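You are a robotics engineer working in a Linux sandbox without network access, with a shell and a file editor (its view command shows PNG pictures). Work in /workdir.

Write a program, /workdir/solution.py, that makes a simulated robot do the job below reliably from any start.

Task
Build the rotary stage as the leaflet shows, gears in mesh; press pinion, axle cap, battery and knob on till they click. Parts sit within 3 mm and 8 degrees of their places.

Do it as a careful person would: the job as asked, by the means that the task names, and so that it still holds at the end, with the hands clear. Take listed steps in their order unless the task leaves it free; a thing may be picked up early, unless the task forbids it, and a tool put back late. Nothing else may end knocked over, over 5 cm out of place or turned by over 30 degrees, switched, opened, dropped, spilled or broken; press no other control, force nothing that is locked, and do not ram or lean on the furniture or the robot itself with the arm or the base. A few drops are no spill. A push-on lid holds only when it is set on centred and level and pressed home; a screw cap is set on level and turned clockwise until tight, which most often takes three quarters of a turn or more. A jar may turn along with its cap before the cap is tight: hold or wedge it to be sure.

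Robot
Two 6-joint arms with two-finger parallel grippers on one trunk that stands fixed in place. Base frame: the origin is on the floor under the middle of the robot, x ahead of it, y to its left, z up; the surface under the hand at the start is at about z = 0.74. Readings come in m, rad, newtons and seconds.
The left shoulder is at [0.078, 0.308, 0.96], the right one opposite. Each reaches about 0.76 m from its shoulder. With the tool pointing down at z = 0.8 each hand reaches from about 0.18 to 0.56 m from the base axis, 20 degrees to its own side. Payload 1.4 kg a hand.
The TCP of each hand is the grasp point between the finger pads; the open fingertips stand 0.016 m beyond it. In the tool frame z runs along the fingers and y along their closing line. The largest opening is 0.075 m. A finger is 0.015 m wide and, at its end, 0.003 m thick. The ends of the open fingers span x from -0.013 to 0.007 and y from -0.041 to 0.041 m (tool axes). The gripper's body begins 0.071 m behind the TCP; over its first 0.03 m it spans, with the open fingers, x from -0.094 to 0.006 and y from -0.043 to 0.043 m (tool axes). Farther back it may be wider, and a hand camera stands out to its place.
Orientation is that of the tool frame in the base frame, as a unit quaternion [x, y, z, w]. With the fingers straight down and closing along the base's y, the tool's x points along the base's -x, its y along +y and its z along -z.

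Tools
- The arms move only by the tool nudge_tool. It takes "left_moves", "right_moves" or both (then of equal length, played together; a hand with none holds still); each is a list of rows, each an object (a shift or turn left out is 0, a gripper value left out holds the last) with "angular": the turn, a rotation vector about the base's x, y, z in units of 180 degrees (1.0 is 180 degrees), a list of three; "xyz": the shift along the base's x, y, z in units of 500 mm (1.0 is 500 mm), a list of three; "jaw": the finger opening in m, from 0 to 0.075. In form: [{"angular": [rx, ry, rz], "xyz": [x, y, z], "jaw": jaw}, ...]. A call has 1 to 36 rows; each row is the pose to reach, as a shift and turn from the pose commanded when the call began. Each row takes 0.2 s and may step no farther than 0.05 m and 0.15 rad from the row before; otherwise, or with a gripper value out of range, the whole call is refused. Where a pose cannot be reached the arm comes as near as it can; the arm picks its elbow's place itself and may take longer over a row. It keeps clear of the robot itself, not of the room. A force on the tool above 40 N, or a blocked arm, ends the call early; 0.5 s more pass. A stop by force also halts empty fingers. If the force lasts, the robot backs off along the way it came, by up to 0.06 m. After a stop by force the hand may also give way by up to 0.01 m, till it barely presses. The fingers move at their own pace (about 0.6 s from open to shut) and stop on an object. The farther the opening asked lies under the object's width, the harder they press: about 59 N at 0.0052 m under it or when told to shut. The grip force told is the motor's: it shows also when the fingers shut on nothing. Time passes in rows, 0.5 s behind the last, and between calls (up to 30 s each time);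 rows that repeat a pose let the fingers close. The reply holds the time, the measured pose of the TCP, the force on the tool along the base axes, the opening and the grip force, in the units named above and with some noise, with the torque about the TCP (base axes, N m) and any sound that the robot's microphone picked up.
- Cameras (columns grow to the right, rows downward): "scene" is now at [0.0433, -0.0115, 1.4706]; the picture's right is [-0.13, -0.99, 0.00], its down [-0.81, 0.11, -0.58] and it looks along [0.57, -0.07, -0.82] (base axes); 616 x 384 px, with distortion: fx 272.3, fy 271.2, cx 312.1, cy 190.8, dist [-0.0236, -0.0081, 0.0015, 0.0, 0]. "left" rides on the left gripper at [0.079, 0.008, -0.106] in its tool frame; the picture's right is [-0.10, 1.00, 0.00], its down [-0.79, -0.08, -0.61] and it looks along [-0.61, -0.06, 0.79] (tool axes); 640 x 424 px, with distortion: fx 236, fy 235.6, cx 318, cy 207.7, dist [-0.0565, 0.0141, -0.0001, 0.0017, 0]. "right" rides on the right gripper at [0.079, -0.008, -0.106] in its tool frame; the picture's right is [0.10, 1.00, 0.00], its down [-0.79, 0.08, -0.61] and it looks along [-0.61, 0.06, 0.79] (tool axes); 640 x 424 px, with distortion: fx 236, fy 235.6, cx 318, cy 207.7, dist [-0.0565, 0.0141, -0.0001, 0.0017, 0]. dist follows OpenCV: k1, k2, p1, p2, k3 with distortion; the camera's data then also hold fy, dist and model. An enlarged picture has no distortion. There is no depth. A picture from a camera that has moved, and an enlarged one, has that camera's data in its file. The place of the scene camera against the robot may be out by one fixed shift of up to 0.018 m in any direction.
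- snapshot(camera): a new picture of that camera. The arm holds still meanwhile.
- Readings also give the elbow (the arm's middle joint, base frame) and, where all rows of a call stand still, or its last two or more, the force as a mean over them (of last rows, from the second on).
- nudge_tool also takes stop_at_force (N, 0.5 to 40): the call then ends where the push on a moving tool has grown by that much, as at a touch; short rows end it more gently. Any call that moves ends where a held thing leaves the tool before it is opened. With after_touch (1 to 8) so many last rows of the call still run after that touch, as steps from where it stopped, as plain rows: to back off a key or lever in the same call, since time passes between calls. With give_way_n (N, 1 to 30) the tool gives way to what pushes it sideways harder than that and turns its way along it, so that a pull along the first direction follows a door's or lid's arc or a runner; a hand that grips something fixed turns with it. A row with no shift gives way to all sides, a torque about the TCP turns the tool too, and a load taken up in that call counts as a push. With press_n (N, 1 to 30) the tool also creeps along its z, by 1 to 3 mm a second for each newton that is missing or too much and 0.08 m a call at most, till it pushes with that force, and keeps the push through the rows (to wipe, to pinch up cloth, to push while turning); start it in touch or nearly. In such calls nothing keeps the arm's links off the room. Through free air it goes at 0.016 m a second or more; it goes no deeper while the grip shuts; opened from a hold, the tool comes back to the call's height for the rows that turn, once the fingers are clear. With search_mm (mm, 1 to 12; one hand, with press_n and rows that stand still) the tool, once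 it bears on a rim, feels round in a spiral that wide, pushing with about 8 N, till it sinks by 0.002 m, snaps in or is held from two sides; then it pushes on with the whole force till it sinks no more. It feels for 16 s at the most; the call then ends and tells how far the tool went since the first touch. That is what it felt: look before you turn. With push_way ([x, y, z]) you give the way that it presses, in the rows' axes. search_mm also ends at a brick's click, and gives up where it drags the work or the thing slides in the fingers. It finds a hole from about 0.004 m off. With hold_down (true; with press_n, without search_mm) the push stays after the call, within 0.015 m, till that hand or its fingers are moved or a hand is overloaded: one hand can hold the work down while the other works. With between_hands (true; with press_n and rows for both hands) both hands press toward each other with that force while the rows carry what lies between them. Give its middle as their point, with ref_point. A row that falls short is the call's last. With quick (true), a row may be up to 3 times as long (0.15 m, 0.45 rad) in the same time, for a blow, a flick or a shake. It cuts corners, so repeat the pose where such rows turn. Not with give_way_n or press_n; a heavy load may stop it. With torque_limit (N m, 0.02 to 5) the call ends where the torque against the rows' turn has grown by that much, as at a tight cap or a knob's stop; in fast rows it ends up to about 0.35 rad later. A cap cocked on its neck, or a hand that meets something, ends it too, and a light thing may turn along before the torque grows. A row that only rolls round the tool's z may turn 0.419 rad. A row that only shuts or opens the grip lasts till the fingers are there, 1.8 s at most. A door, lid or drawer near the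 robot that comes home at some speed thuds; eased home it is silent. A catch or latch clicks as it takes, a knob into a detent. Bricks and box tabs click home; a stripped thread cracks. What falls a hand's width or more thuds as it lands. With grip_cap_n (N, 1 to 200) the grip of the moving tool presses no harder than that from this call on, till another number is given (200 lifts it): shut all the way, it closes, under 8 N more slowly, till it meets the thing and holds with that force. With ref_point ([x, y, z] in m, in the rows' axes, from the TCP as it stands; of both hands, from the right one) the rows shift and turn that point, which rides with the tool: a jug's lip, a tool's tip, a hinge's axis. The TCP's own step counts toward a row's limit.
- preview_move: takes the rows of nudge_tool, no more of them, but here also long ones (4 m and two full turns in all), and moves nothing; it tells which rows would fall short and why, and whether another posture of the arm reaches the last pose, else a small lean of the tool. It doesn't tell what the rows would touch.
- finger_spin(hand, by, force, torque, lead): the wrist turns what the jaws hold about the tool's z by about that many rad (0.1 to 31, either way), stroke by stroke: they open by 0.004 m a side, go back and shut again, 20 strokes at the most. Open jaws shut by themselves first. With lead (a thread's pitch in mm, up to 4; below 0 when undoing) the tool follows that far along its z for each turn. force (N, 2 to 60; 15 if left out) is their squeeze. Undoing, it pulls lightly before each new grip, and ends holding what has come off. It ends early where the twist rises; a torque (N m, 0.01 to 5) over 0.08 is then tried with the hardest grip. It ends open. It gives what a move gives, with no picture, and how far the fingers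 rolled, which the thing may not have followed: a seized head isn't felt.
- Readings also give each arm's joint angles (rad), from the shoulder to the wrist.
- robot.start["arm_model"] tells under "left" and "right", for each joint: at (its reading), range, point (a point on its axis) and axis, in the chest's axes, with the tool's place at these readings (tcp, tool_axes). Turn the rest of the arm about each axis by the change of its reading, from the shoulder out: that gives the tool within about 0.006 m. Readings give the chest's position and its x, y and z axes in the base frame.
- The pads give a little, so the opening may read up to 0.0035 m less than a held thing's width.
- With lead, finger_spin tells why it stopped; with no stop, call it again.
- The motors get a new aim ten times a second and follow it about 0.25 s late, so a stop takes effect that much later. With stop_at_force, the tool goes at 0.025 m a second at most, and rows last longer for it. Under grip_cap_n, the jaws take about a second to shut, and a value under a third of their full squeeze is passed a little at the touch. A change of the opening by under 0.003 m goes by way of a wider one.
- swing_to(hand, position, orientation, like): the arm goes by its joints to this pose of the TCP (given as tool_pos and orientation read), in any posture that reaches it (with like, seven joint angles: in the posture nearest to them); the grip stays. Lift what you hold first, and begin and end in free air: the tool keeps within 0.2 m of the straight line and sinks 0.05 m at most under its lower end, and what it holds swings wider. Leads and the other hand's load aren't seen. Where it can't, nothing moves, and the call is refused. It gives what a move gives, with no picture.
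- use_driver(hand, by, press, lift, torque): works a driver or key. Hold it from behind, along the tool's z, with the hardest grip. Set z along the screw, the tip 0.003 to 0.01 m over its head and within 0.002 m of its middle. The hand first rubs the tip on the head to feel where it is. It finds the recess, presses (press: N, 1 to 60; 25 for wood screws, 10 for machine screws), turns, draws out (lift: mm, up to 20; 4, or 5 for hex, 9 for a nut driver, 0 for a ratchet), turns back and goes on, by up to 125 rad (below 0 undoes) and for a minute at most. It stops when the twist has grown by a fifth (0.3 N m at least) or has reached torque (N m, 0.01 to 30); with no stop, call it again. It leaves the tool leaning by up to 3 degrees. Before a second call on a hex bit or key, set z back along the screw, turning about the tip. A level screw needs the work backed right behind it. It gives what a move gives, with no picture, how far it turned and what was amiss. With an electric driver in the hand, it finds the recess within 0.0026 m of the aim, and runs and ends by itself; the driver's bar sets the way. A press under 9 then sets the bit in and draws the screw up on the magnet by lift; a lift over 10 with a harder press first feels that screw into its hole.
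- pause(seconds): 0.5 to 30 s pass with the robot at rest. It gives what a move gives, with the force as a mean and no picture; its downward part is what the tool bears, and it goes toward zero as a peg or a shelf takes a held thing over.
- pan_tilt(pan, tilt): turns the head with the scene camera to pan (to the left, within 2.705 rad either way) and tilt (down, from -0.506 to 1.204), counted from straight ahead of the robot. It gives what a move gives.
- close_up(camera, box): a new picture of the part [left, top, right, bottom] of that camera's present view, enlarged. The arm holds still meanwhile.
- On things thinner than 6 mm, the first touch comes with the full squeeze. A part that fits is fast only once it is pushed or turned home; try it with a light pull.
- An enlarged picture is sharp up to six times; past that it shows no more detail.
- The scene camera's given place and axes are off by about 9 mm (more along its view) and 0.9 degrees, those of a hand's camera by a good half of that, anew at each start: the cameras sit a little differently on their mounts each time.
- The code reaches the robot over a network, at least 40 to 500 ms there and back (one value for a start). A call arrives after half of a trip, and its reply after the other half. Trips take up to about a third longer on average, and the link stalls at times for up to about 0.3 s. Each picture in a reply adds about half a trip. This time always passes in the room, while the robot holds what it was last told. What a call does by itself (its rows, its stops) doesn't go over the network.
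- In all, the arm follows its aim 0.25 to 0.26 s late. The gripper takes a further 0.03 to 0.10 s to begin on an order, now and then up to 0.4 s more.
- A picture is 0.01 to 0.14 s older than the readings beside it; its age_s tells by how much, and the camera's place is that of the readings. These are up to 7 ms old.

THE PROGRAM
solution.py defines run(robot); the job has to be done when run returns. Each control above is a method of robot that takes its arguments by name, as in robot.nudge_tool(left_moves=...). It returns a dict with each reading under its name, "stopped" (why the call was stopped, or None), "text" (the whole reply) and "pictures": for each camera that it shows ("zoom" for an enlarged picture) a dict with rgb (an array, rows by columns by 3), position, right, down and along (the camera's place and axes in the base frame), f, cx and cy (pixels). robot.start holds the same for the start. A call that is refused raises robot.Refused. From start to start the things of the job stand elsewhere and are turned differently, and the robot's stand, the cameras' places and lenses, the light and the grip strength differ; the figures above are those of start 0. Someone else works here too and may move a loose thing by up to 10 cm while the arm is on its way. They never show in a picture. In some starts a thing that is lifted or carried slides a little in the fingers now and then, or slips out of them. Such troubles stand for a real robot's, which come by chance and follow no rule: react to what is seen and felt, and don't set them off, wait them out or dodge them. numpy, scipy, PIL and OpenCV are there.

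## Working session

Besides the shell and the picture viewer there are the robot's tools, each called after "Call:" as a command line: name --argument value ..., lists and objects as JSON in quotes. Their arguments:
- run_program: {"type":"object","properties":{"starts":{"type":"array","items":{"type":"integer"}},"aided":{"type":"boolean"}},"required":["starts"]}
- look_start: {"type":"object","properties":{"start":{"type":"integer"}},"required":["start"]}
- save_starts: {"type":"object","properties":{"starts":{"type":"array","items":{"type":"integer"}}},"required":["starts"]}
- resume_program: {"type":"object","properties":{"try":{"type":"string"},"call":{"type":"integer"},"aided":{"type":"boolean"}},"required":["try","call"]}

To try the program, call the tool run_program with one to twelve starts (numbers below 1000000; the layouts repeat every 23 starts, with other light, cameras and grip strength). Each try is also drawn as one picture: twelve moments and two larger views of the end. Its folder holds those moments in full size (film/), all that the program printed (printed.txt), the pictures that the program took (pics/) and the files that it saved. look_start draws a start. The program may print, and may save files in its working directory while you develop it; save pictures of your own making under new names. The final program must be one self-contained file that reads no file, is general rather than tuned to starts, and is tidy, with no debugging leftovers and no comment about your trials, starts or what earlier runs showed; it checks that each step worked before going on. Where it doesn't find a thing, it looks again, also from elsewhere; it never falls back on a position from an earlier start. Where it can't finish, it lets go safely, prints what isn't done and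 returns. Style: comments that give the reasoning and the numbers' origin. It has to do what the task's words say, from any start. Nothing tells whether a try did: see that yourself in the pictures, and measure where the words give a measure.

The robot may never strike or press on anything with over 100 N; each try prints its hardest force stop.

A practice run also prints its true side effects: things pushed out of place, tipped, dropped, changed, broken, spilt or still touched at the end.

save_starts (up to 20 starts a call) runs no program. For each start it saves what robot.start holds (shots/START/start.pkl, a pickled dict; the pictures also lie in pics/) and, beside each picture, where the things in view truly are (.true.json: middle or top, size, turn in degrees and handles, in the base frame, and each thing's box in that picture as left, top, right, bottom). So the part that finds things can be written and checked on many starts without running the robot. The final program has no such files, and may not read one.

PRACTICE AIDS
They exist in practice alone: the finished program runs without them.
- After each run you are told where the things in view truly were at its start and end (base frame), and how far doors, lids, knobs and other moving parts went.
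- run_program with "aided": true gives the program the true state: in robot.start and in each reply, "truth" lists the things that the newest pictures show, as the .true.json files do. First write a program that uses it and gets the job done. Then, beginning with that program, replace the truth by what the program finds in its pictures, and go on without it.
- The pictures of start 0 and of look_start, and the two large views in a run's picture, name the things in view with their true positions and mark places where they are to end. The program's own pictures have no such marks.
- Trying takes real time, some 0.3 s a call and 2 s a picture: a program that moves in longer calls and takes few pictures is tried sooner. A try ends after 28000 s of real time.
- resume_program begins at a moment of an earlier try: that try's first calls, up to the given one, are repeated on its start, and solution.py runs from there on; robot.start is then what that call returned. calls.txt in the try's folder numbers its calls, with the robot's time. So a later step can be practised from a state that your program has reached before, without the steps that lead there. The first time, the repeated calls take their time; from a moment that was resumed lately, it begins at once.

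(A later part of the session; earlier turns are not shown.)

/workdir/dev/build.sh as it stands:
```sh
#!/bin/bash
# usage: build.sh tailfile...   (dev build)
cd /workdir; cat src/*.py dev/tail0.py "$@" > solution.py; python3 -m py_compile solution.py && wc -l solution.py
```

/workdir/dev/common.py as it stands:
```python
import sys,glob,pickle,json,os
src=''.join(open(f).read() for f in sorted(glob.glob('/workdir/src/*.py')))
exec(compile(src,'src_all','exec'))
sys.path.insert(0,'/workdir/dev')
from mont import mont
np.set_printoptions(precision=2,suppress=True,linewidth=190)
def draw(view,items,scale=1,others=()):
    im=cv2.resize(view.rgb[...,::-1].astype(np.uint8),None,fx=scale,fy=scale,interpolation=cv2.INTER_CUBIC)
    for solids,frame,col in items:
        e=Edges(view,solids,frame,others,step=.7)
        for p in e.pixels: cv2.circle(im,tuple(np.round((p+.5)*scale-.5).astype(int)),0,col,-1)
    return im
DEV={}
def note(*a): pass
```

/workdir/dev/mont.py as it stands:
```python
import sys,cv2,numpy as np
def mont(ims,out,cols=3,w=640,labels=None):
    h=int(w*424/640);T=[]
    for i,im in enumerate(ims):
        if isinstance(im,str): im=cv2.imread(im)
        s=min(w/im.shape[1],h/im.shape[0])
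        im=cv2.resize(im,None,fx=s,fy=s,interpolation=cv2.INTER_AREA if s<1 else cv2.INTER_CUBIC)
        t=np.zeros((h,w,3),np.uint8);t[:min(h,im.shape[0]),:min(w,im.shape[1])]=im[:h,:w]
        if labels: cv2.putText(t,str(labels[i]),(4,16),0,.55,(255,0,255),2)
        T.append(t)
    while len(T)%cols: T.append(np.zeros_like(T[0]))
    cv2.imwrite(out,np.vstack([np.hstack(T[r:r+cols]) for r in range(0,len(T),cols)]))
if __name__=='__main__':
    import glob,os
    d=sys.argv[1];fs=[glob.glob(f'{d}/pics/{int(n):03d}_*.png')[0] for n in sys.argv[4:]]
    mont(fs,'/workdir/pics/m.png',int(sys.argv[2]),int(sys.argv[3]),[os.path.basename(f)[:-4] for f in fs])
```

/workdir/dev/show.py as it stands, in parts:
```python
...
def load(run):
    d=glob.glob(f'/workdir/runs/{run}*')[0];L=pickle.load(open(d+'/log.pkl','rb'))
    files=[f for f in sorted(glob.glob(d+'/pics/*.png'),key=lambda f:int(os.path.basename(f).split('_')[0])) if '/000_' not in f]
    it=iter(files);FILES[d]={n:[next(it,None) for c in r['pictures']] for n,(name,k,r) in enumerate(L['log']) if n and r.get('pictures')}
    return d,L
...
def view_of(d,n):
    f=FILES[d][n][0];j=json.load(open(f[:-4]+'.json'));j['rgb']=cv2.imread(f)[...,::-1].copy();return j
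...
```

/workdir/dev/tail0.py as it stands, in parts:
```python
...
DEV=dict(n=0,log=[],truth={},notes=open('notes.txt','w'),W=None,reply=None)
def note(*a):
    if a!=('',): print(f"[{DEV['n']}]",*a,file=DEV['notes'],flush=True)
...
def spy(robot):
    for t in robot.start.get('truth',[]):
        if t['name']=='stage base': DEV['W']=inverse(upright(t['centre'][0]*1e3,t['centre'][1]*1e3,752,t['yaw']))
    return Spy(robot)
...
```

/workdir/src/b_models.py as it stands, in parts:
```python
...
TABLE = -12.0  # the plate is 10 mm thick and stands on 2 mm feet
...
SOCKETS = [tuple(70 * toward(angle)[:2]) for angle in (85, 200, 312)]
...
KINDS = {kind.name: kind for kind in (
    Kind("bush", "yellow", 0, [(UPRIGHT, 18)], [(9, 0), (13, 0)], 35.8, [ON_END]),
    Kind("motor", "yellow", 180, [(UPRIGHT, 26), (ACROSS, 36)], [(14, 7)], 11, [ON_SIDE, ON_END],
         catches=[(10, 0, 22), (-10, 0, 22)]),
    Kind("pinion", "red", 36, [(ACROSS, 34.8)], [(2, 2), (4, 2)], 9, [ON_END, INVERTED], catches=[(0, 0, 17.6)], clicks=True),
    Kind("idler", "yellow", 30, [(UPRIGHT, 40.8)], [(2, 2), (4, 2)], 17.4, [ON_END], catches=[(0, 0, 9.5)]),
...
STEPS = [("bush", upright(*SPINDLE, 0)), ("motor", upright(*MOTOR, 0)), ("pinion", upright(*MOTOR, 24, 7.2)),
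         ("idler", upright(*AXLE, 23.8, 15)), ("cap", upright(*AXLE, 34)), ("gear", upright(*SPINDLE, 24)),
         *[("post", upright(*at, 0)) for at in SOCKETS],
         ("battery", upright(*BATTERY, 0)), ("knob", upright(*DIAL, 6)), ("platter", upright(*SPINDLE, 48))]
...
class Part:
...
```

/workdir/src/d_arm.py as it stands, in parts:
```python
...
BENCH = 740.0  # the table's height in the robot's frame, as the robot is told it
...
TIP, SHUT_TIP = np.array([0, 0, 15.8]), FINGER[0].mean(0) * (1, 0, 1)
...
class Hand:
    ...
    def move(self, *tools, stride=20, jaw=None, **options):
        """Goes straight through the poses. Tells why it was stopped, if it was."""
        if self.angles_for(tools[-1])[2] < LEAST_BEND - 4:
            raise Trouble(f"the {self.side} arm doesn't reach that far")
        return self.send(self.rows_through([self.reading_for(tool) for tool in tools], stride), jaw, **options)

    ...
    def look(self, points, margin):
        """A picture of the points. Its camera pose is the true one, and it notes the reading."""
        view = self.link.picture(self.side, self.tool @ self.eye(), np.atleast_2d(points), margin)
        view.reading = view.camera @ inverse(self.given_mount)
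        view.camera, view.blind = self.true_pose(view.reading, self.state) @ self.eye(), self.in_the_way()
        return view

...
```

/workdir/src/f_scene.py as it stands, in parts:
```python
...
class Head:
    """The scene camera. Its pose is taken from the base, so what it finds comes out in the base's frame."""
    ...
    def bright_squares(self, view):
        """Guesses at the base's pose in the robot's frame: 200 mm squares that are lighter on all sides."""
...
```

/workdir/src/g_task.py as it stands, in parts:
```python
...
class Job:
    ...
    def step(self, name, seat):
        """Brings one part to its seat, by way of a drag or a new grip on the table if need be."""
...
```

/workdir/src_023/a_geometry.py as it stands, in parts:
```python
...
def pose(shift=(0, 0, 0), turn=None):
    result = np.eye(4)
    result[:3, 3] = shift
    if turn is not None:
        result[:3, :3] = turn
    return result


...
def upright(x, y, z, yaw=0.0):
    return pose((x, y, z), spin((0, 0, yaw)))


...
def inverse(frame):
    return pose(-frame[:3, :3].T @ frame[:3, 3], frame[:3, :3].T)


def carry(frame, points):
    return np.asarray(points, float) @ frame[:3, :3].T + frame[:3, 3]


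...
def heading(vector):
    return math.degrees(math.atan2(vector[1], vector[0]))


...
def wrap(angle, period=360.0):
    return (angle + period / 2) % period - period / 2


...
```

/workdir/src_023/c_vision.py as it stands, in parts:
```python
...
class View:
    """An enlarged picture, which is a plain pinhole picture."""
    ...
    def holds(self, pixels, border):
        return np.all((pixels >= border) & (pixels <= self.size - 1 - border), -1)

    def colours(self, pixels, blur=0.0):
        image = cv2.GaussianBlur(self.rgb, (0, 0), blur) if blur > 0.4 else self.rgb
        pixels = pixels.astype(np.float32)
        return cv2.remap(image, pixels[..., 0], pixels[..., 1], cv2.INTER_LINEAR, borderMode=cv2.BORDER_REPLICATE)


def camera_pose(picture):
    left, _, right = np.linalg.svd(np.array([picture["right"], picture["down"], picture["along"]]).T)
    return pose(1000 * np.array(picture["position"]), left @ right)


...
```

```bash
cd /workdir; sed -n 251,500p src/g_task.py
```

```text
            fit = Fit([view], solids, prior, weights, prior[:3, 3], (3, 2, 1.2), others, begin, 1.0)
            note("  head", round(fit.share, 2), fit.found, (view.camera @ fit.frame - tool @ hand.held)[:3, 3])  #DBG
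            if fit.share > 0.5 and fit.found > 150:
                hand.state[hand.LOCAL][3:] += (view.camera @ fit.frame - tool @ hand.held)[:3, 3]
        return hand.tool @ hand.held, True

    def in_mesh(self, kind, seat):
        """A gear's seat, turned by as much as its mate stands off the leaflet's turn, the other way."""
        if kind.name not in MATES:
            return seat
        mate = next(part for part in self.parts if part.kind.name == MATES[kind.name])
        off = wrap(heading(mate.frame[:3, 0]) - heading(dict(STEPS)[mate.kind.name][:3, 0]), mate.kind.period)
        note("  mate off", round(off, 1))  #DBG
        return seat @ upright(0, 0, 0, -off * kind.period / mate.kind.period)

    def insert(self, hand, seat):
        """Lines the part up over its seat and lowers it. Tells whether it went all the way."""
        kind = hand.part.kind

        def aim(height):
            return raised(seat, height) @ inverse(hand.held)

        def off(learn=False):
            now, seen = self.sight(hand, seat, learn)
            note("  at", now[:3, 3] - seat[:3, 3], "turn", spin_of(now[:3, :3] @ seat[:3, :3].T), "F", hand.told("ft_force"), "w", round(hand.opening, 1), "" if seen else "UNSEEN", extra(self.link.reply))  #DBG
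            truth_note(self, hand.part, now)  #DBG
            return now[:3, 3] - seat[:3, 3], seen

        if not off(learn=True)[1]:
            raise Trouble(f"the {hand.side} camera doesn't find the base")
        for gap, enough in ((9, 1.4), (3.5, 1.4), (3.5, 2.2), (3.5, 2.2)):
            if hand.move(aim(kind.entry + gap), stride=8) or hand.push > 12:
                return False
            miss, _ = off(learn=hand.push < 4)
            if miss[2] < kind.entry + 7 and np.linalg.norm(miss[:2]) < enough:
                break
        # The arm yields about 1 mm a newton, so a part that lands on the rim bears on it only lightly.
        hand.move(aim(kind.entry - 3.5), stride=3)
        radii = [0, 2.5, 3, 4, 4.5]
        for _ in range(14):
            if self.link.clicked:
                return True
            miss, _ = off()
            if np.linalg.norm(miss[:2]) > 6 or hand.push > 25:
                break
            if miss[2] < (4 if kind.clicks else 2.2):
                return np.linalg.norm(miss[:2]) < 3.5
            if hand.push < 2.5:
                hand.shift(-UP * (miss[2] + 4 if miss[2] < kind.entry - 2 else 3), stride=4, stop_at_force=12)
            elif radii:
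                self.feel(hand, miss, radii.pop(0))
            else:
                break
        return False

    def feel(self, hand, miss, radius):
        """Slides a part that is caught toward its seat and round it, pushing with about 4 N.

        A harder push would swing the wrist and take the part farther off. Teeth and corners are
        also turned a little to and fro.
        """
        kind, tool = hand.part.kind, hand.tool
        middle, foot = np.r_[-miss[:2], 0.7 * (hand.push - 4)], (tool @ hand.held)[:3, 3]
        twist = kind.period / 4 if kind.name in MATES else 2 * (kind.period == 180)
        ring = [pose(middle + radius * toward(angle)) @ turned(tool, UP * twist * toward(angle)[1], foot)
                for angle in range(0, 361, 36) if radius]
        hand.move(pose(middle) @ tool, *ring, pose(middle) @ tool, stride=3)

    def press(self, hand):
        """Presses down, a few newtons more each time, till the part clicks or the push is 30 N."""
        for _ in range(9):
            if self.link.clicked or hand.push > 30 or hand.shift(-4 * UP, stride=2):
                break
            note("  press", hand.told("ft_force"), extra(self.link.reply))  #DBG
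        hand.ease()

    def tamp(self, hand, part):
        """Presses a part home with the shut fingertips on its top, which can't cock it as a grip may."""
        hand.shift(carry(part.frame, UP * (part.kind.height + 10)) - carry(hand.tool, SHUT_TIP), stride=8, jaw=0)
        hand.touch_down()
        self.press(hand)
        note("  tamped", self.link.clicked, carry(hand.tool, SHUT_TIP) - carry(part.frame, UP * part.kind.height))  #DBG
        hand.shift(25 * UP, stride=10)
        hand.set_jaw(hand.width + PICK_ROOM)

    def fit(self, move):
        """Fits the part in hand. A gear whose teeth land on its mate's is tried in other turns."""
        hand, part, self.link.clicked = move.hand, move.hand.part, False
        kind, goal = part.kind, self.in_mesh(part.kind, move.goal)
        for share in (0, 0.2, -0.2, 0.4, -0.4):
            seat = goal @ upright(0, 0, 0, share * kind.period * (kind.name in MATES))
            over = hand.within_reach(raised(seat, kind.entry + 22) @ inverse(hand.held))
            if share:
                hand.shift(UP * (over[2, 3] - hand.tool[2, 3] + hand.push), stride=8)
                hand.move(over, stride=8)
            else:
                self.travel(hand, over)
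            hand.see_load()
            if self.insert(hand, seat) or self.link.clicked:
                break
        else:
            raise Trouble(f"the {kind.name} doesn't go into its seat")
        if kind.clicks:
            self.press(hand)
        self.let_go(hand, seat, RELEASE_ROOM)
        off = self.inspect(hand, part)
        for _ in range(2):
            if kind.clicks and not self.link.clicked and off < 8:
                self.tamp(hand, part)
                off = self.inspect(hand, part)
        # A part that has clicked is fast. Without the click it has to be seen right down on its seat.
        if off > (0.6 if kind.clicks else 2.6) and not (kind.clicks and self.link.clicked):
            raise Trouble(f"the {kind.name} doesn't sit on its seat")
        part.seated = True

    def let_go(self, hand, frame, room):
        hand.ease()
        part, hand.part = hand.part, None
        part.frame = frame
        hand.set_jaw(hand.width + room)
        hand.shift(UP * (part.top + 14 - carry(hand.tool, TIP)[2]), stride=10)

    def inspect(self, hand, part):
        """Gives how far a part just let go of is off its seat, and notes how the gears are turned."""
        seat, off = part.frame, math.inf
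        if part.kind.name == "platter":
            self.park(hand)
            view = self.head.look(seat[:3, 3], 110)
        else:
            view = hand.look([seat[:3, 3], seat[:3, 3] * (1, 1, 0)], 85)
            hand.find_base(view, self.things(), seat[:3, 3])
        back = inverse(view.camera)
        for other in self.parts:
            if other is part or (other.seated and other.kind.name in MATES.values()):
                # The seat holds it sideways, so where the picture shows it tells its height.
                kind, prior, others = other.kind, back @ other.frame, around(view, self.things(other), other.middle)
                weights = doubt((0.25, 0.25, 6), (0.7, 0.7, 8 if kind.period else 0.1), back[:3, :3])
                fit = max((Fit([view], kind.solids, prior, weights, prior[:3, 3], (2.5, 1.5, 0.8), others, back @ begin, 1.0)
                           for begin in turns_of(kind, other.frame, 36 * (kind.period < 180))), key=lambda fit: fit.share)
                found = view.camera @ fit.frame
                note("  inspect", other.kind.name, f"{fit.share:.2f}", fit.found, found[:3, 3] - other.frame[:3, 3], spin_of(found[:3, :3] @ other.frame[:3, :3].T))  #DBG
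                truth_note(self, other, other.frame)  #DBG
                if other is part and fit.share > 0.5:
                    off = np.linalg.norm((found - seat)[:3, 3])
                if fit.share > 0.7 and fit.found > 60:
                    other.frame = upright(*other.frame[:3, 3], heading(found[:3, 0]))
        return off

    def set_down(self, hand, goal):
        """Puts the part in hand down; by feel alone, if the camera doesn't show how it is held."""
        self.travel(hand, hand.within_reach(raised(goal, 25 + hand.dangle) @ inverse(hand.held)))
        if hand.dangle:
            return self.lay_down(hand, goal @ inverse(hand.held))
        try:
            hand.see_load()
            hand.move(raised(goal, 8) @ inverse(hand.held), stride=8)
        except Trouble:
            hand.check_grip()
        hand.touch_down()
        self.let_go(hand, goal, PICK_ROOM)

    def lay_down(self, hand, tool):
        """Rests the hanging platter's far edge on the table, and lets it down on the open lower finger."""
        note("  carried", round(hand.opening, 1), hand.told("ft_force"))  #DBG
        hand.check_grip()
        hand.move(raised(tool, 55), stride=8)
        note("  lowered", round(hand.opening, 1), hand.told("ft_force"))  #DBG
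        hand.part = None
        hand.set_jaw(RIM_SPAN + PICK_ROOM)
        hand.move(tool, stride=8)
        note("  laid", round(hand.opening, 1), hand.told("ft_force"))  #DBG
        hand.move(tool @ pose(-55 * UP), stride=8)

    def empty_hands(self):
        """Puts a part that is still held back where it came from, and tells whether there was one."""
        for hand in self.hands:
            try:
                if hand.part:
                    hand.check_grip()
                    self.set_down(hand, hand.part.frame)
                    return True
            except Trouble:
                hand.part = None
                hand.set_jaw(max(hand.opening, hand.width) + RELEASE_ROOM)
        return False

    def step(self, name, seat):
        """Brings one part to its seat, by way of a drag or a new grip on the table if need be."""
        self.failed = []
        for _ in range(TRIES):
            try:
                self.survey()
                self.scout(name)
                move, part = min(((self.plan(part, seat), part) for part in self.loose(name)), key=lambda choice: choice[0].cost)
                move = self.approach(part, seat, move)
                if not move.width:
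                    self.drag(part, move)
                    continue
                if move.width == RIM_SPAN:
                    self.pick_by_rim(part, move)
                else:
                    self.pick(part, move)
                if move.to_seat:
                    return self.fit(move)
                self.set_down(move.hand, move.goal)
            except Trouble as trouble:
                print(f"{trouble}; looking again")
                note("TROUBLE", trouble, extra(self.link.reply))  #DBG
                self.failed += [(hand, hand.tool) for hand in self.hands if hand not in self.parked]
                if not self.empty_hands():
                    self.unsure.add(name)
        raise Trouble(f"gave up on the {name}")


def run(robot):
    robot = spy(robot)  #DBG
    job, done = Job(robot), 0
    try:
        for name, seat in STEPS:
            job.step(name, seat)
            done += 1
    except Trouble as trouble:
        print(f"{trouble}. Not fitted: {', '.join(name for name, _ in STEPS[done:])}")
    else:
        print("The rotary stage is built.")
    for hand in job.hands:
        try:
            job.park(hand)
        except Trouble as trouble:
            print(trouble)
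```

```bash
cd /workdir; cat dev/tail_drag.py | cut -c1-250; echo; cat dev/tail_drop.py | cut -c1-250; sed -n 400,410p runs/019_start79/calls.txt | cut -c1-150; sed -n 436,444p runs/019_start92/calls.txt | cut -c1-150; ls runs | tail -12
```

```text
def _run(robot):
    robot=spy(robot);job=Job(robot);job.survey()
    for name,seat in STEPS:
        if name not in ('platter','battery','pinion','gear'): continue
        for k in range(4):
            try:
                if not job.loose(name): break
                part=job.loose(name)[0];move=job.plan(part,seat)
                if move.width and not k: break
                move=job.approach(part,seat,move)
                if move.width:
                    job.pick(part,move);job.set_down(move.hand,part.frame);job.survey();break
                job.drag(part,move)
            except Trouble as t:
                note('TROUBLE',t,extra(job.link.reply));job.failed += [(h,h.tool) for h in job.hands if h not in job.parked];job.empty_hands()
            job.survey()

# drop injection: the parts named are let fall once (from the height given) right after the pick; steps before FIRST are skipped
DROPS=dict(post=60,bush=70,battery=50,knob=60,cap=60,pinion=60,motor=60,idler=60)
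def _run(robot):
    robot=spy(robot);job=Job(robot);DEV['cap']=1000;pick=job.pick;left=dict(DROPS)
    def dropping(part,move):
        pick(part,move);hand=move.hand
        if part.kind.name in left:
            h=left.pop(part.kind.name);tool=hand.tool
            hand.shift(UP*20)
            tool=hand.tool;side=tool[:3,1];tilt=180-lean(tool)
            hand.move(hand.within_reach(turned(tool,side*(-55 if tilt<15 else 55)*np.sign(np.cross(side,tool[:3,2])@(tool[:3,3]-hand.shoulder[:3,3]))*-1*SIGN,tool[:3,3])),stride=20)
            hand.set_jaw(hand.width+20);note('DROPPED',part.kind.name,180-lean(hand.tool));hand.shift(UP*30)
            raise Trouble('dropped')
    job.pick=dropping
    for name,seat in STEPS:
        if name in ONLY: job.step(name,seat)
    print('done')
SIGN=1
400 710.8 s close_up
401 712.8 s nudge_tool
402 714.2 s nudge_tool
403 716.0 s nudge_tool
404 716.3 s close_up
405 721.9 s nudge_tool
406 725.9 s nudge_tool
407 726.4 s close_up
408 727.0 s close_up
409 727.5 s close_up
410 728.0 s close_up
436 694.5 s nudge_tool
437 696.0 s nudge_tool
438 696.2 s close_up
439 701.5 s nudge_tool
440 705.3 s nudge_tool
441 705.6 s close_up
442 706.0 s close_up
443 706.2 s close_up
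444 706.5 s close_up
019_start92
020_start79
021_start72
021_start84
022_start46
022_start56
022_start79
023_start33
023_start46
023_start56
023_start79
024_start79
```

```bash
cd /workdir; cat > dev/tail_exp.py <<'EOF'
def _run(robot):
    robot.start.setdefault('pictures',{})
    for cam in ('left','right','scene'):
        if cam not in robot.start['pictures']:
            r=robot.snapshot(camera=cam);robot.start['pictures'][cam]=r['pictures'][cam]
            if cam=='scene': robot.start['truth']=r.get('truth',[])
    robot=spy(robot);job=Job(robot)
    for name,seat in STEPS[:-1]:
        job.parts.append(Part(KINDS[name],seat));job.parts[-1].seated=True
    def report():
        for t in DEV['seen']:
            if 'platter' in t['name']: note('TRUE',t['name'],carry(DEV['W'],1e3*np.array(t['centre'])),round(wrap(t['yaw']+heading(DEV['W'][:3,0]))),t['tilt'])
    rim,lay=job.pick_by_rim,job.lay_down
    def rim2(part,move): rim(part,move);move.hand.look(part.middle,300);report();job.head.look(part.middle,170)
    def lay2(hand,tool): lay(hand,tool);hand.look(carry(tool,TIP),300);report()
    job.pick_by_rim,job.lay_down=rim2,lay2
    job.step(*STEPS[-1])
EOF
dev/build.sh dev/tail_exp.py
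```

```text
1978 solution.py
```

Call:
resume_program --try "019_start79" --call 406 --aided true

```text
start 79: the program ran to its end; ended at 1043 s after 143 calls; force stops 0; side effects: tt platter is still touched; picture: runs/025_start79/film.png
truly, at the start (base frame, m): roller post middle [0.497, 0.069, 0.764], turned -47.0 degrees; roller post middle [0.593, 0.077, 0.764], turned 13.0 degrees; roller post middle [0.69, 0.203, 0.764], turned -129.0 degrees; brass bush middle [0.634, 0.185, 0.752], turned -118.0 degrees; gear motor middle [0.223, -0.328, 0.756], turned -138.0 degrees; yellow idler gear middle [0.355, -0.205, 0.745], turned 168.0 degrees; blue drive gear middle [0.55, -0.392, 0.752], turned -24.0 degrees; stage platter middle [0.751, 0.025, 0.759], turned -126.0 degrees; red pinion middle [0.453, 0.003, 0.749], turned -86.0 degrees; axle cap middle [0.302, -0.233, 0.746], turned -122.0 degrees; stage battery middle [0.342, -0.449, 0.752], turned -141.0 degrees; speed knob middle [0.428, -0.24, 0.748], turned -93.0 degrees; stage base middle [0.539, -0.122, 0.767], turned -135.0 degrees
truly, at the end (base frame, m): roller post middle [0.569, -0.059, 0.776], turned 46.0 degrees; roller post middle [0.469, -0.119, 0.776], turned 152.0 degrees; gear motor middle [0.494, -0.165, 0.768], turned 45.0 degrees; yellow idler gear middle [0.525, -0.175, 0.781], turned -164.0 degrees; blue drive gear middle [0.54, -0.122, 0.788], turned 151.0 degrees; stage platter middle [0.737, 0.019, 0.788], turned -121.0 degrees; red pinion middle [0.494, -0.165, 0.785], turned -27.0 degrees; stage battery middle [0.507, -0.05, 0.764], turned -135.0 degrees; speed knob middle [0.428, -0.122, 0.767], turned 17.0 degrees; platter rest middle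 [0.737, 0.024, 0.75], turned -142.0 degrees; stage base middle [0.54, -0.122, 0.767], turned -135.0 degrees; rotary stage leaflet middle [0.835, -0.248, 0.873], turned -136.0 degrees
the base is nowhere to be seen; looking again
the base is nowhere to be seen; looking again
the base is nowhere to be seen; looking again
no hand can get at the platter; looking again
no hand can get at the platter; looking again
the fingers met something on their way to the platter; looking again
art.middle,170)
                                                                        ~~~~~~^^
  File "solution.py", line 1973, in report
    if 'platter' in t['name']: note('TRUE',t['name'],carry(DEV['W'],1e3*np.array(t['centre'])),round(wrap(t['yaw']+heading(DEV['W'][:3,0]))),t['tilt'])
                                                     ~~~~~^^^^^^^^^^^^^^^^^^^^^^^^^^^^^^^^^^^^
  File "solution.py", line 47, in carry
    return np.asarray(points, float) @ frame[:3, :3].T + frame[:3, 3]
                                       ~~~~~^^^^^^^^
TypeError: 'NoneType' object is not subscriptable
```

```bash
cd /workdir; cut -c1-220 runs/025_start79/notes.txt | head -90
```

```text
[4] base [0.13, 0.11, 0.12, 0.12]
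[5] base [0.12, 0.13, 0.1, 0.11]
[8] base [0.11, 0.12, 0.12, 0.11]
[9] base [0.08, 0.11, 0.12, 0.12]
[12] base [0.11, 0.1, 0.14, 0.12]
[13] base [0.11, 0.05, 0.06, 0.12]
[16] base [0.12, 0.11, 0.12, 0.11]
[17] base [0.09, 0.09, 0.1, 0.09]
[17] TROUBLE the base is nowhere to be seen 
[19] base [0.12, 0.1, 0.13, 0.11]
[20] base [0.09, 0.09, 0.1, 0.09]
[23] base [0.11, 0.12, 0.12, 0.17]
[24] base [0.09, 0.1, 0.11, 0.09]
[27] base [0.13, 0.11, 0.11, 0.13]
[28] base [0.13, 0.09, 0.08, 0.1]
[31] base [0.11, 0.11, 0.13, 0.13]
[32] base [0.09, 0.08, 0.11, 0.08]
[32] TROUBLE the base is nowhere to be seen 
[34] base [0.09, 0.12, 0.12, 0.12]
[35] base [0.11, 0.08, 0.1, 0.1]
[38] base [0.13, 0.11, 0.13, 0.14]
[39] base [0.09, 0.06, 0.11, 0.12]
[42] base [0.14, 0.11, 0.14, 0.14]
[43] base [0.1, 0.1, 0.1, 0.09]
[46] base [0.1, 0.1, 0.12, 0.11]
[47] base [0.09, 0.09, 0.11, 0.1]
[47] TROUBLE the base is nowhere to be seen 
[49] base [0.11, 0.11, 0.12, 0.13]
[50] base [0.09, 0.1, 0.1, 0.1]
[53] base [0.12, 0.11, 0.13, 0.15]
[54] base [0.11, 0.11, 0.1, 0.12]
[57] base [0.13, 0.13, 0.14, 0.12]
[58] base [0.56, 0.57, 0.8, 0.53]
[63]    postures [(0.98, 0), (0.95, 0), (0.95, 0), (0.95, 0)]
[63]   survey platter [-254.4   45.5    7.9] yaw 9 lean 0
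[67]   base 0.71 744.0 [ 1.9  0.3 -0.6 10.7 -1.8 25.1]
[73] left taught 4 [ 11.7 -27.5   4.2   0.5  -2.1   0.7  -1.3  -0.4  -1.2   0.    0.2   0.1   0.1   0.    0.   -0.   -0.2  -0.1] mount [-1.1 -1.9 -7.4]
[79]   base 0.70 1083.0 [ -0.5  -1.4   2.  -21.2   1.2  20.5]
[81]   base 0.72 633.0 [-0.2  0.2  0.2  1.7  3.5  2.5]
[85] right taught 4 [  5.1 -19.2   8.1   0.9  -0.7   0.    1.   -0.6   1.5   0.    0.    0.1   0.2   0.    0.    0.   -0.1  -0.1] mount [-4.4  0.5  0.3]
[85] platter left tilt 58 width 16.8 cost 5.6 goal [-195. -105.    8.] lean 0 angles [-24.5  68.5  60.8  -5.7  -1.1 -89.7]
[90]    postures [(0.88, 0), (0.85, 0), (0.85, 0), (0.85, 0)]
[90]   locate platter 0.88 moved [ 1.1  1.9 -1.9] yaw 9.5 lean 0
[90] TROUBLE no hand can get at the platter 
[98]    postures [(0.98, 0), (0.95, 0), (0.96, 0), (0.95, 0)]
[98] platter left tilt 58 width 16.8 cost 5.6 goal [-195. -105.    8.] lean 0 angles [-15.   70.5  56.3  -2.7  -9.1  85.2]
[101]    postures [(0.89, 0), (0.86, 0), (0.49, 2), (0.86, 0)]
[101]   locate platter 0.89 moved [-1.8  2.  -1.9] yaw 9.2 lean 0
[101] TROUBLE no hand can get at the platter 
[109]    postures [(0.98, 0), (0.95, 0), (0.95, 0), (0.95, 0)]
[109] platter right tilt 58 width 16.8 cost 5.7 goal [-195. -105.    8.] lean 0 angles [ 33.8  76.6  42.7   3.7 -16.6  77.4]
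[112]    postures [(0.92, 0), (0.89, 0), (0.89, 0), (0.89, 0)]
[112]   locate platter 0.92 moved [-1.  -3.6  2.9] yaw 9.0 lean 0
[112] platter right tilt 58 width 16.8 cost 5.6 goal [-195. -105.    8.] lean 0 angles [ 21.6  70.8  54.4  -2.1  18.8 100.4]
[114]   locate platter 0.93 moved [-1.4 -7.6 -0.2] yaw 9.4 lean 0
[116]   locate platter 0.95 moved [ 1.3  2.7 -1. ] yaw 9.2 lean 0
[118]   locate platter 0.95 moved [ 0.6  1.  -1.7] yaw 9.0 lean 0
[118]   miss [  5.7   1.2 -10.2] push 7.6
[119] TROUBLE the fingers met something on their way to the platter 
[127]    postures [(0.98, 0), (0.95, 0), (0.95, 0), (0.95, 0)]
[127] platter right tilt 58 width 16.8 cost 5.9 goal [-195. -105.    8.] lean 0 angles [ 33.8  76.6  42.7   3.7 -16.6  77.4]
[130]    postures [(0.92, 0), (0.89, 0), (0.89, 0), (0.89, 0)]
[130]   locate platter 0.92 moved [-1.3 -3.6  3.2] yaw 9.0 lean 0
[130] platter right tilt 58 width 16.8 cost 5.7 goal [-195. -105.    8.] lean 0 angles [ 33.9  76.2  42.8   4.  -16.7  77.3]
[132]   locate platter 0.89 moved [-1.3 -4.   0.3] yaw 9.0 lean 0
[134]   locate platter 0.98 moved [-0.7 -2.5 -0.2] yaw 9.2 lean 0
[136]   locate platter 0.98 moved [ 0.1  0.7 -0.3] yaw 9.2 lean 0
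[136]   miss [ 0.3 -0.1 -0.8] push 1.9
[137]   at rim [-7.5 -5.5  3.2] [ 0.  -0.1  0.5]
[138]   gripped 10.6 [-0.4  0.4  2.8]
[139]   lifted 7.5 [-2.2 -1.9 -3.2]
[140] Traceback (most recent call last):
  File "solution.py", line 1958, in run
    try: _run(robot)
         ~~~~^^^^^^^
  File "solution.py", line 1978, in _run
    job.step(*STEPS[-1])
    ~~~~~~~~^^^^^^^^^^^^
  File "solution.py", line 1872, in step
    self.pick_by_rim(part, move)
    ~~~~~~~~~~~~~~~~^^^^^^^^^^^^
  File "solution.py", line 1975, in rim2
    def rim2(part,move): rim(part,move);move.hand.look(part.middle,300);report();job.head.look(part.middle,170)
                                                                        ~~~~~~^^
  File "solution.py", line 1973, in report
    if 'platter' in t['name']: note('TRUE',t['name'],carry(DEV['W'],1e3*np.array(t['centre'])),round(wrap(t['yaw']+heading(DEV['W'][:3,0]))),t['tilt'])
                                                     ~~~~~^^^^^^^^^^^^^^^^^^^^^^^^^^^^^^^^^^^^
  File "solution.py", line 47, in carry
    return np.asarray(points, float) @ frame[:3, :3].T + frame[:3, 3]
                                       ~~~~~^^^^^^^^
```

View /workdir/runs/025_start79/film.png

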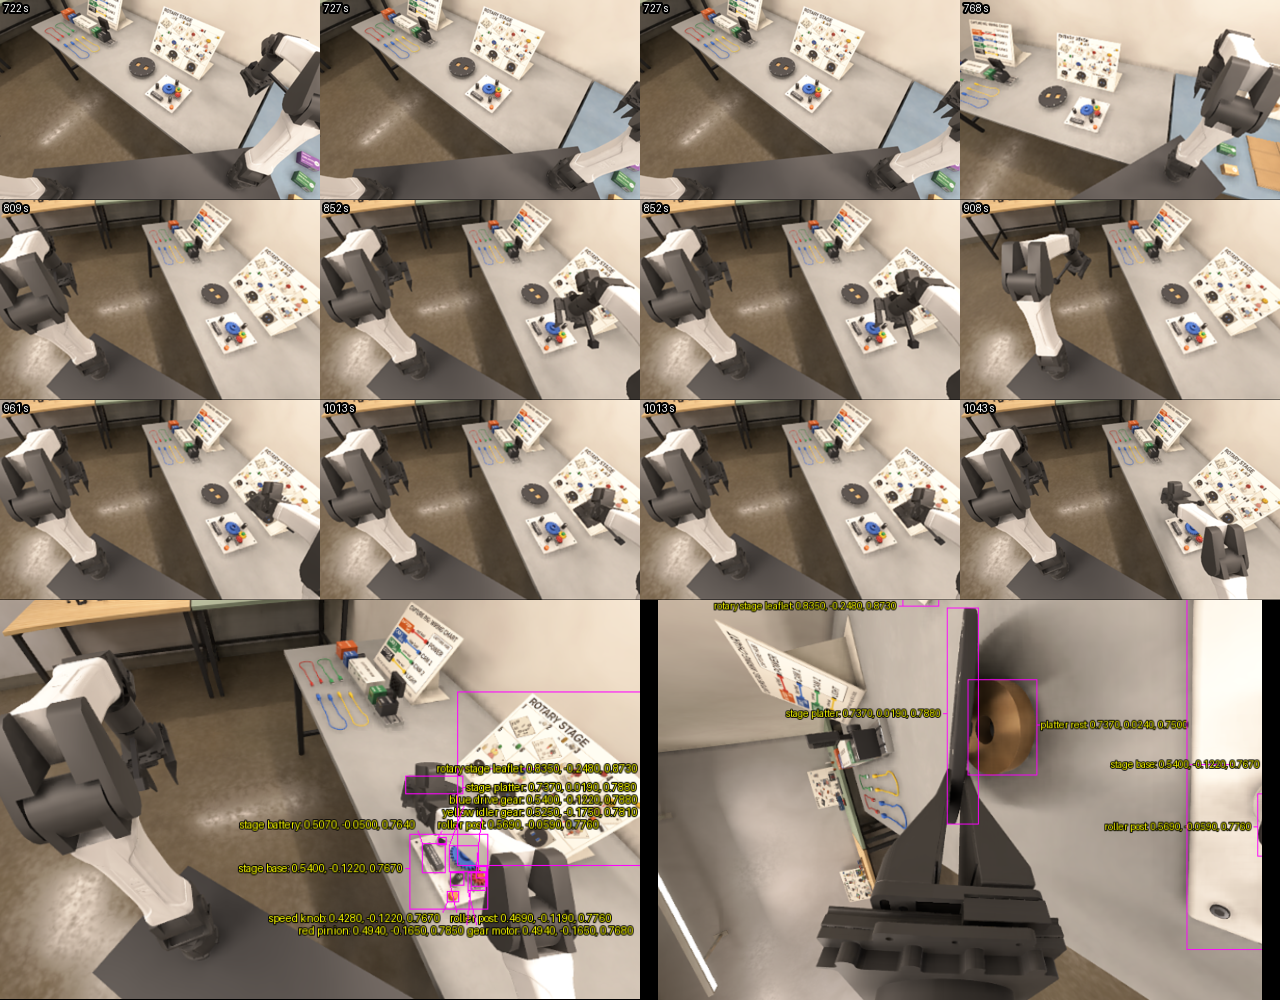

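```bash
cd /workdir; ls runs/025_start79/pics | tr '\n' ' ' | cut -c1-1500; ls runs/025_start79/film; cat dev/show.py | head -40; python3 - <<'EOF'
import pickle,numpy as np
np.set_printoptions(precision=1,suppress=True,linewidth=200)
d=pickle.load(open('/workdir/runs/025_start79/log.pkl','rb'))
for i in list(range(113,121))+list(range(131,141)):
    n,k,r=d['log'][i]
    if n=='nudge_tool': print(i,n,len(k.get('right_moves',[])),1e3*np.array(r['right_tool_pos']),r['right_ft_force'],r['right_wrist_torque'],np.degrees(r['right_joint angles']),r['stopped'])
EOF
```

```text
452_left.json 452_left.png 453_right.json 453_right.png 454_scene.json 454_scene.png 457_zoom.json 457_zoom.png 458_zoom.json 458_zoom.png 459_zoom.json 459_zoom.png 461_zoom.json 461_zoom.png 462_zoom.json 462_zoom.png 463_zoom.json 463_zoom.png 465_zoom.json 465_zoom.png 466_zoom.json 466_zoom.png 467_zoom.json 467_zoom.png 469_zoom.json 469_zoom.png 470_zoom.json 470_zoom.png 471_zoom.json 471_zoom.png 472_zoom.json 472_zoom.png 473_zoom.json 473_zoom.png 474_zoom.json 474_zoom.png 476_zoom.json 476_zoom.png 477_zoom.json 477_zoom.png 478_zoom.json 478_zoom.png 480_zoom.json 480_zoom.png 481_zoom.json 481_zoom.png 482_zoom.json 482_zoom.png 485_zoom.json 485_zoom.png 486_zoom.json 486_zoom.png 487_zoom.json 487_zoom.png 488_zoom.json 488_zoom.png 489_zoom.json 489_zoom.png 490_zoom.json 490_zoom.png 492_zoom.json 492_zoom.png 493_zoom.json 493_zoom.png 494_zoom.json 494_zoom.png 496_zoom.json 496_zoom.png 497_zoom.json 497_zoom.png 498_zoom.json 498_zoom.png 500_zoom.json 500_zoom.png 501_zoom.json 501_zoom.png 502_zoom.json 502_zoom.png 503_zoom.json 503_zoom.png 504_zoom.json 504_zoom.png 505_zoom.json 505_zoom.png 507_zoom.json 507_zoom.png 508_zoom.json 508_zoom.png 509_zoom.json 509_zoom.png 511_zoom.json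 511_zoom.png 512_zoom.json 512_zoom.png 513_zoom.json 513_zoom.png 514_zoom.json 514_zoom.png 515_zoom.json 515_zoom.png 516_zoom.json 516_zoom.png 517_zoom.json 517_zoom.png 519_zoom.json 519_zoom.png 522_zoom.json 522_zoom.png 523_zoom.json 523_zoom.png 525_zoom.js
00_722s.png
01_727s.png
02_727s.png
03_768s.png
04_809s.png
05_852s.png
06_852s.png
07_908s.png
08_961s.png
09_1013s.png
10_1013s.png
11_1043s.png
"""show.py RUN cols width n... : pictures of calls with the best fit drawn (green good, red not)"""
from common import *
def load(run):
    d=glob.glob(f'/workdir/runs/{run}*')[0];L=pickle.load(open(d+'/log.pkl','rb'))
    files=[f for f in sorted(glob.glob(d+'/pics/*.png'),key=lambda f:int(os.path.basename(f).split('_')[0])) if '/000_' not in f]
    it=iter(files);FILES[d]={n:[next(it,None) for c in r['pictures']] for n,(name,k,r) in enumerate(L['log']) if n and r.get('pictures')}
    return d,L
FILES={}
def view_of(d,n):
    f=FILES[d][n][0];j=json.load(open(f[:-4]+'.json'));j['rgb']=cv2.imread(f)[...,::-1].copy();return j
def overlay(d,L,n,gamma=.8,scale=2):
    j=view_of(d,n);v=View(j);im=cv2.resize((255*(j['rgb'][...,::-1]/255.)**gamma).astype(np.uint8),None,fx=scale,fy=scale,interpolation=cv2.INTER_CUBIC)
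    F=[f for f in L['fits'] if f['n']==n];txt=str(n)
    for kind in {f['kind'] for f in F}:
        f=max([f for f in F if f['kind']==kind],key=lambda f:f['share']);txt+=f" {kind} {f['share']:.2f}"
        for p,g in zip(v.pixels(f['pts']),f['good']): cv2.circle(im,tuple(np.round((p+.5)*scale-.5).astype(int)),2,(0,255,0) if g else (255,0,255),-1)
    cv2.putText(im,txt,(8,40),0,1.4,(0,0,255),3);return im
if __name__=='__main__':
    d,L=load(sys.argv[1]);mont([overlay(d,L,int(n)) for n in sys.argv[4:]],'/workdir/pics/m.png',int(sys.argv[2]),int(sys.argv[3]))
113 nudge_tool 12 [693.1 -36.6 811.3] [-0.6, 0.7, 1.1] [-0.02, 0.06, 0.0] [  21.7   65.4    0.    69.6  -12.    71.7 -100. ] None
115 nudge_tool 5 [677.3 -41.1 793.1] [-1.2, -0.3, 3.6] [-0.07, 0.3, 0.01] [  21.5   64.8    0.    77.1  -19.8   70.4 -100.9] None
117 nudge_tool 4 [679.4 -40.8 793.5] [-3.6, -0.9, 7.6] [-0.17, 0.76, -0.02] [  21.2   65.3    0.    76.8  -20.9   69.6 -100.5] None
119 nudge_tool 4 [679.8 -41.5 792.6] [-5.9, -1.7, 13.7] [-0.22, 1.21, 0.02] [  21.2   65.5    0.    76.9  -21.5   69.8 -100.2] None
120 nudge_tool 20 [ 422.7 -440.7  892.9] [-2.8, 1.5, -1.2] [-0.06, -0.04, -0.02] [-21.8  12.3   0.  113.1  27.6  79.7 -36.6] None
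131 nudge_tool 7 [673.1   4.8 810.7] [-4.1, -3.1, 2.2] [0.0, 0.07, 0.04] [ 33.9  71.2   0.   57.5  -5.7 106.8 -77.3] None
133 nudge_tool 5 [652.4   2.5 788.2] [-2.6, -2.9, 1.6] [-0.03, 0.03, 0.05] [ 34.9  69.6   0.   67.  -14.  107.7 -77.4] None
135 nudge_tool 3 [652.    4.6 785.9] [-3.3, -2.5, 1.9] [0.0, -0.03, 0.02] [ 35.1  70.2   0.   66.3 -13.8 107.9 -76.5] None
137 nudge_tool 4 [669.6   9.  773.9] [-7.5, -5.5, 3.2] [0.03, -0.04, -0.03] [ 34.5  76.3   0.   56.6 -10.5 107.2 -76.8] None
138 nudge_tool 2 [679.6  12.3 794.1] [-0.4, 0.4, 2.8] [0.05, -0.5, -0.03] [ 34.5  76.2   0.   56.1 -15.  108.4 -77.8] None
139 nudge_tool 12 [666.4   7.4 846.8] [-2.2, -1.9, -3.2] [-0.02, -0.02, -0.05] [ 34.5  66.1   0.   57.7   0.8 107.1 -76.7] None
```

```bash
cd /workdir/dev; cat common.py | head -30; python3 - <<'EOF'
from common import *
import pickle
d=pickle.load(open('/workdir/runs/025_start79/log.pkl','rb'))
n,k,r=d['log'][117]
reading=pose(1000*np.array(r['right_tool_pos']),Rotation.from_quat(r['right_orientation']).as_matrix())
p=d['log'][118][2]['pictures']['zoom']
mount=inverse(reading)@camera_pose(p)
mount[:3,3]+=(-4.4,.5,.3)
tool=d['cams'][118]@inverse(mount)
print(tool.round(2))
for at in SOCKETS: print('post top',np.round(at),carry(inverse(tool),(*at,47.5)).round(1))
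print('gear',carry(inverse(tool),(0,0,47.5)).round(1),'bat',carry(inverse(tool),(-65,-74,24)).round(1))
EOF
python3 show.py 025 2 640 116 118
```

```text
import sys,glob,pickle,json,os
src=''.join(open(f).read() for f in sorted(glob.glob('/workdir/src/*.py')))
exec(compile(src,'src_all','exec'))
sys.path.insert(0,'/workdir/dev')
from mont import mont
np.set_printoptions(precision=2,suppress=True,linewidth=190)
def draw(view,items,scale=1,others=()):
    im=cv2.resize(view.rgb[...,::-1].astype(np.uint8),None,fx=scale,fy=scale,interpolation=cv2.INTER_CUBIC)
    for solids,frame,col in items:
        e=Edges(view,solids,frame,others,step=.7)
        for p in e.pixels: cv2.circle(im,tuple(np.round((p+.5)*scale-.5).astype(int)),0,col,-1)
    return im
DEV={}
def note(*a): pass
[[   0.      0.5    -0.87 -157.57]
 [   1.      0.      0.01   39.15]
 [   0.01   -0.87   -0.5    38.94]
 [   0.      0.      0.      1.  ]]
post top [ 6. 70.] [  31.1   74.2 -146. ]
post top [-66. -24.] [-62.8  38.1 -84.2]
post top [ 47. -52.] [ -90.5   94.1 -182. ]
gear [ -38.6   71.  -141.1] bat [-112.9   58.7  -73.4]
```

```bash
cd /workdir/dev; python3 - <<'EOF'
import pickle
d=pickle.load(open('/workdir/runs/025_start79/log.pkl','rb'))
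s=d['log'][0][2];print([t['name'] for t in s.get('truth',[])])
for i in (2,3,4,5,58,59): print(i,d['log'][i][0],[t['name'] for t in d['log'][i][2].get('truth',[])][:20])
EOF
sed -n 1,12p ../runs/025_start79/calls.txt; sed -n 404,412p ../runs/025_start79/calls.txt
```

```text
['roller post', 'roller post', 'roller post', 'gear motor', 'yellow idler gear', 'blue drive gear', 'stage platter', 'red pinion', 'axle cap', 'stage battery', 'speed knob', 'gelatin box', 'bouillon box', 'beech test block']
2 nudge_tool ['roller post', 'roller post', 'roller post', 'gear motor', 'yellow idler gear', 'blue drive gear', 'stage platter', 'red pinion', 'axle cap', 'stage battery', 'speed knob', 'gelatin box', 'bouillon box', 'beech test block']
3 close_up ['roller post', 'roller post', 'roller post', 'gear motor', 'yellow idler gear', 'blue drive gear', 'stage platter', 'red pinion', 'axle cap', 'stage battery', 'speed knob', 'gelatin box', 'bouillon box', 'beech test block']
4 close_up ['roller post', 'roller post', 'roller post', 'gear motor', 'yellow idler gear', 'blue drive gear', 'stage platter', 'red pinion', 'axle cap', 'stage battery', 'speed knob', 'gelatin box', 'bouillon box', 'beech test block']
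5 close_up ['roller post', 'roller post', 'roller post', 'gear motor', 'yellow idler gear', 'blue drive gear', 'stage platter', 'red pinion', 'axle cap', 'stage battery', 'speed knob', 'gelatin box', 'bouillon box', 'beech test block']
58 close_up ['roller post', 'roller post', 'roller post', 'gear motor', 'yellow idler gear', 'blue drive gear', 'stage platter', 'red pinion', 'axle cap', 'stage battery', 'speed knob', 'gelatin box', 'bouillon box', 'beech test block']
59 close_up ['roller post', 'roller post', 'roller post', 'gear motor', 'yellow idler gear', 'blue drive gear', 'stage platter', 'red pinion', 'axle cap', 'stage battery', 'speed knob', 'gelatin box', 'bouillon box', 'beech test block']
1 4.5 s nudge_tool
2 8.6 s nudge_tool
3 8.9 s close_up
4 9.7 s close_up
5 11.4 s close_up
6 11.9 s close_up
7 12.4 s close_up
8 13.0 s close_up
9 24.2 s nudge_tool
10 26.8 s nudge_tool
11 27.2 s close_up
12 28.1 s close_up
404 716.3 s close_up
405 721.9 s nudge_tool
406 725.9 s nudge_tool
407 726.4 s snapshot
408 726.9 s snapshot
409 727.4 s snapshot
410 730.0 s nudge_tool
411 732.4 s nudge_tool
412 732.8 s close_up
```

```bash
cd /workdir/dev; cat > t30.py <<'EOF'
from show import *
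d,L=load('025')
h=Head(None)
for n in (3,7,11,15,56):
    if not L['log'][n][2].get('pictures'): print(n,L['log'][n][0]);continue
    v=View(view_of(d,n))
    grid, guesses = np.arange(-130, 131) * 5.0, []
    print(n,[g[:3,3].round() for g in h.bright_squares(v)])
    for yaw in range(0, 90, 5):
        plane = upright(500, 0, BENCH - TABLE, yaw)
        points = carry(plane, np.stack([*np.meshgrid(grid, grid), np.zeros((len(grid),) * 2)], -1))
        pixels = v.pixels(carry(inverse(v.camera), points))
        light = np.log(v.colours(pixels).min(-1) + 10) * v.holds(pixels, 0)
        sides = [np.roll(strip, 18 * way, axis) - np.roll(strip, 23 * way, axis) for way in (1, -1)
                 for axis, strip in enumerate((cv2.blur(light, (33, 3)), cv2.blur(light, (3, 33))))]
        near=np.hypot(points[...,0]-539,points[...,1]+122)<25
        score=np.where(near,np.min(sides,0),-9);b=np.unravel_index(score.argmax(),score.shape)
        al=np.min(sides,0)*(np.hypot(points[..., 0] - 500, points[..., 1]) < 480)
        if yaw in(40,45,50): print('  ',yaw,[round(float(s[b]),2) for s in sides],'best elsewhere',al.max().round(2))
EOF
python3 t30.py
```

```text
3 [array([688., 333., 752.]), array([798., 375., 752.])]
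   40 [0.0, 0.0, 0.0, 0.0] best elsewhere 0.14
   45 [0.0, 0.0, 0.0, 0.0] best elsewhere 0.14
   50 [0.0, 0.0, 0.0, 0.0] best elsewhere 0.13
7 [array([ 722., -138.,  752.]), array([555.,  85., 752.])]
   40 [0.1, 0.26, 0.18, 0.12] best elsewhere 0.11
   45 [0.11, 0.35, 0.16, 0.14] best elsewhere 0.14
   50 [0.1, 0.36, 0.15, 0.08] best elsewhere 0.15
11 [array([ 717., -154.,  752.]), array([550.,  80., 752.])]
   40 [0.11, 0.26, 0.22, 0.17] best elsewhere 0.11
   45 [0.14, 0.33, 0.26, 0.16] best elsewhere 0.16
   50 [0.1, 0.39, 0.17, 0.14] best elsewhere 0.14
15 [array([ 710., -156.,  752.]), array([535.,  65., 752.])]
   40 [0.14, 0.2, 0.16, 0.17] best elsewhere 0.14
   45 [0.19, 0.31, 0.19, 0.19] best elsewhere 0.19
   50 [0.18, 0.36, 0.15, 0.16] best elsewhere 0.15
56 [array([ 718., -144.,  752.]), array([550.,  85., 752.])]
   40 [0.12, 0.26, 0.19, 0.16] best elsewhere 0.13
   45 [0.15, 0.33, 0.25, 0.15] best elsewhere 0.17
   50 [0.11, 0.38, 0.14, 0.14] best elsewhere 0.14
```

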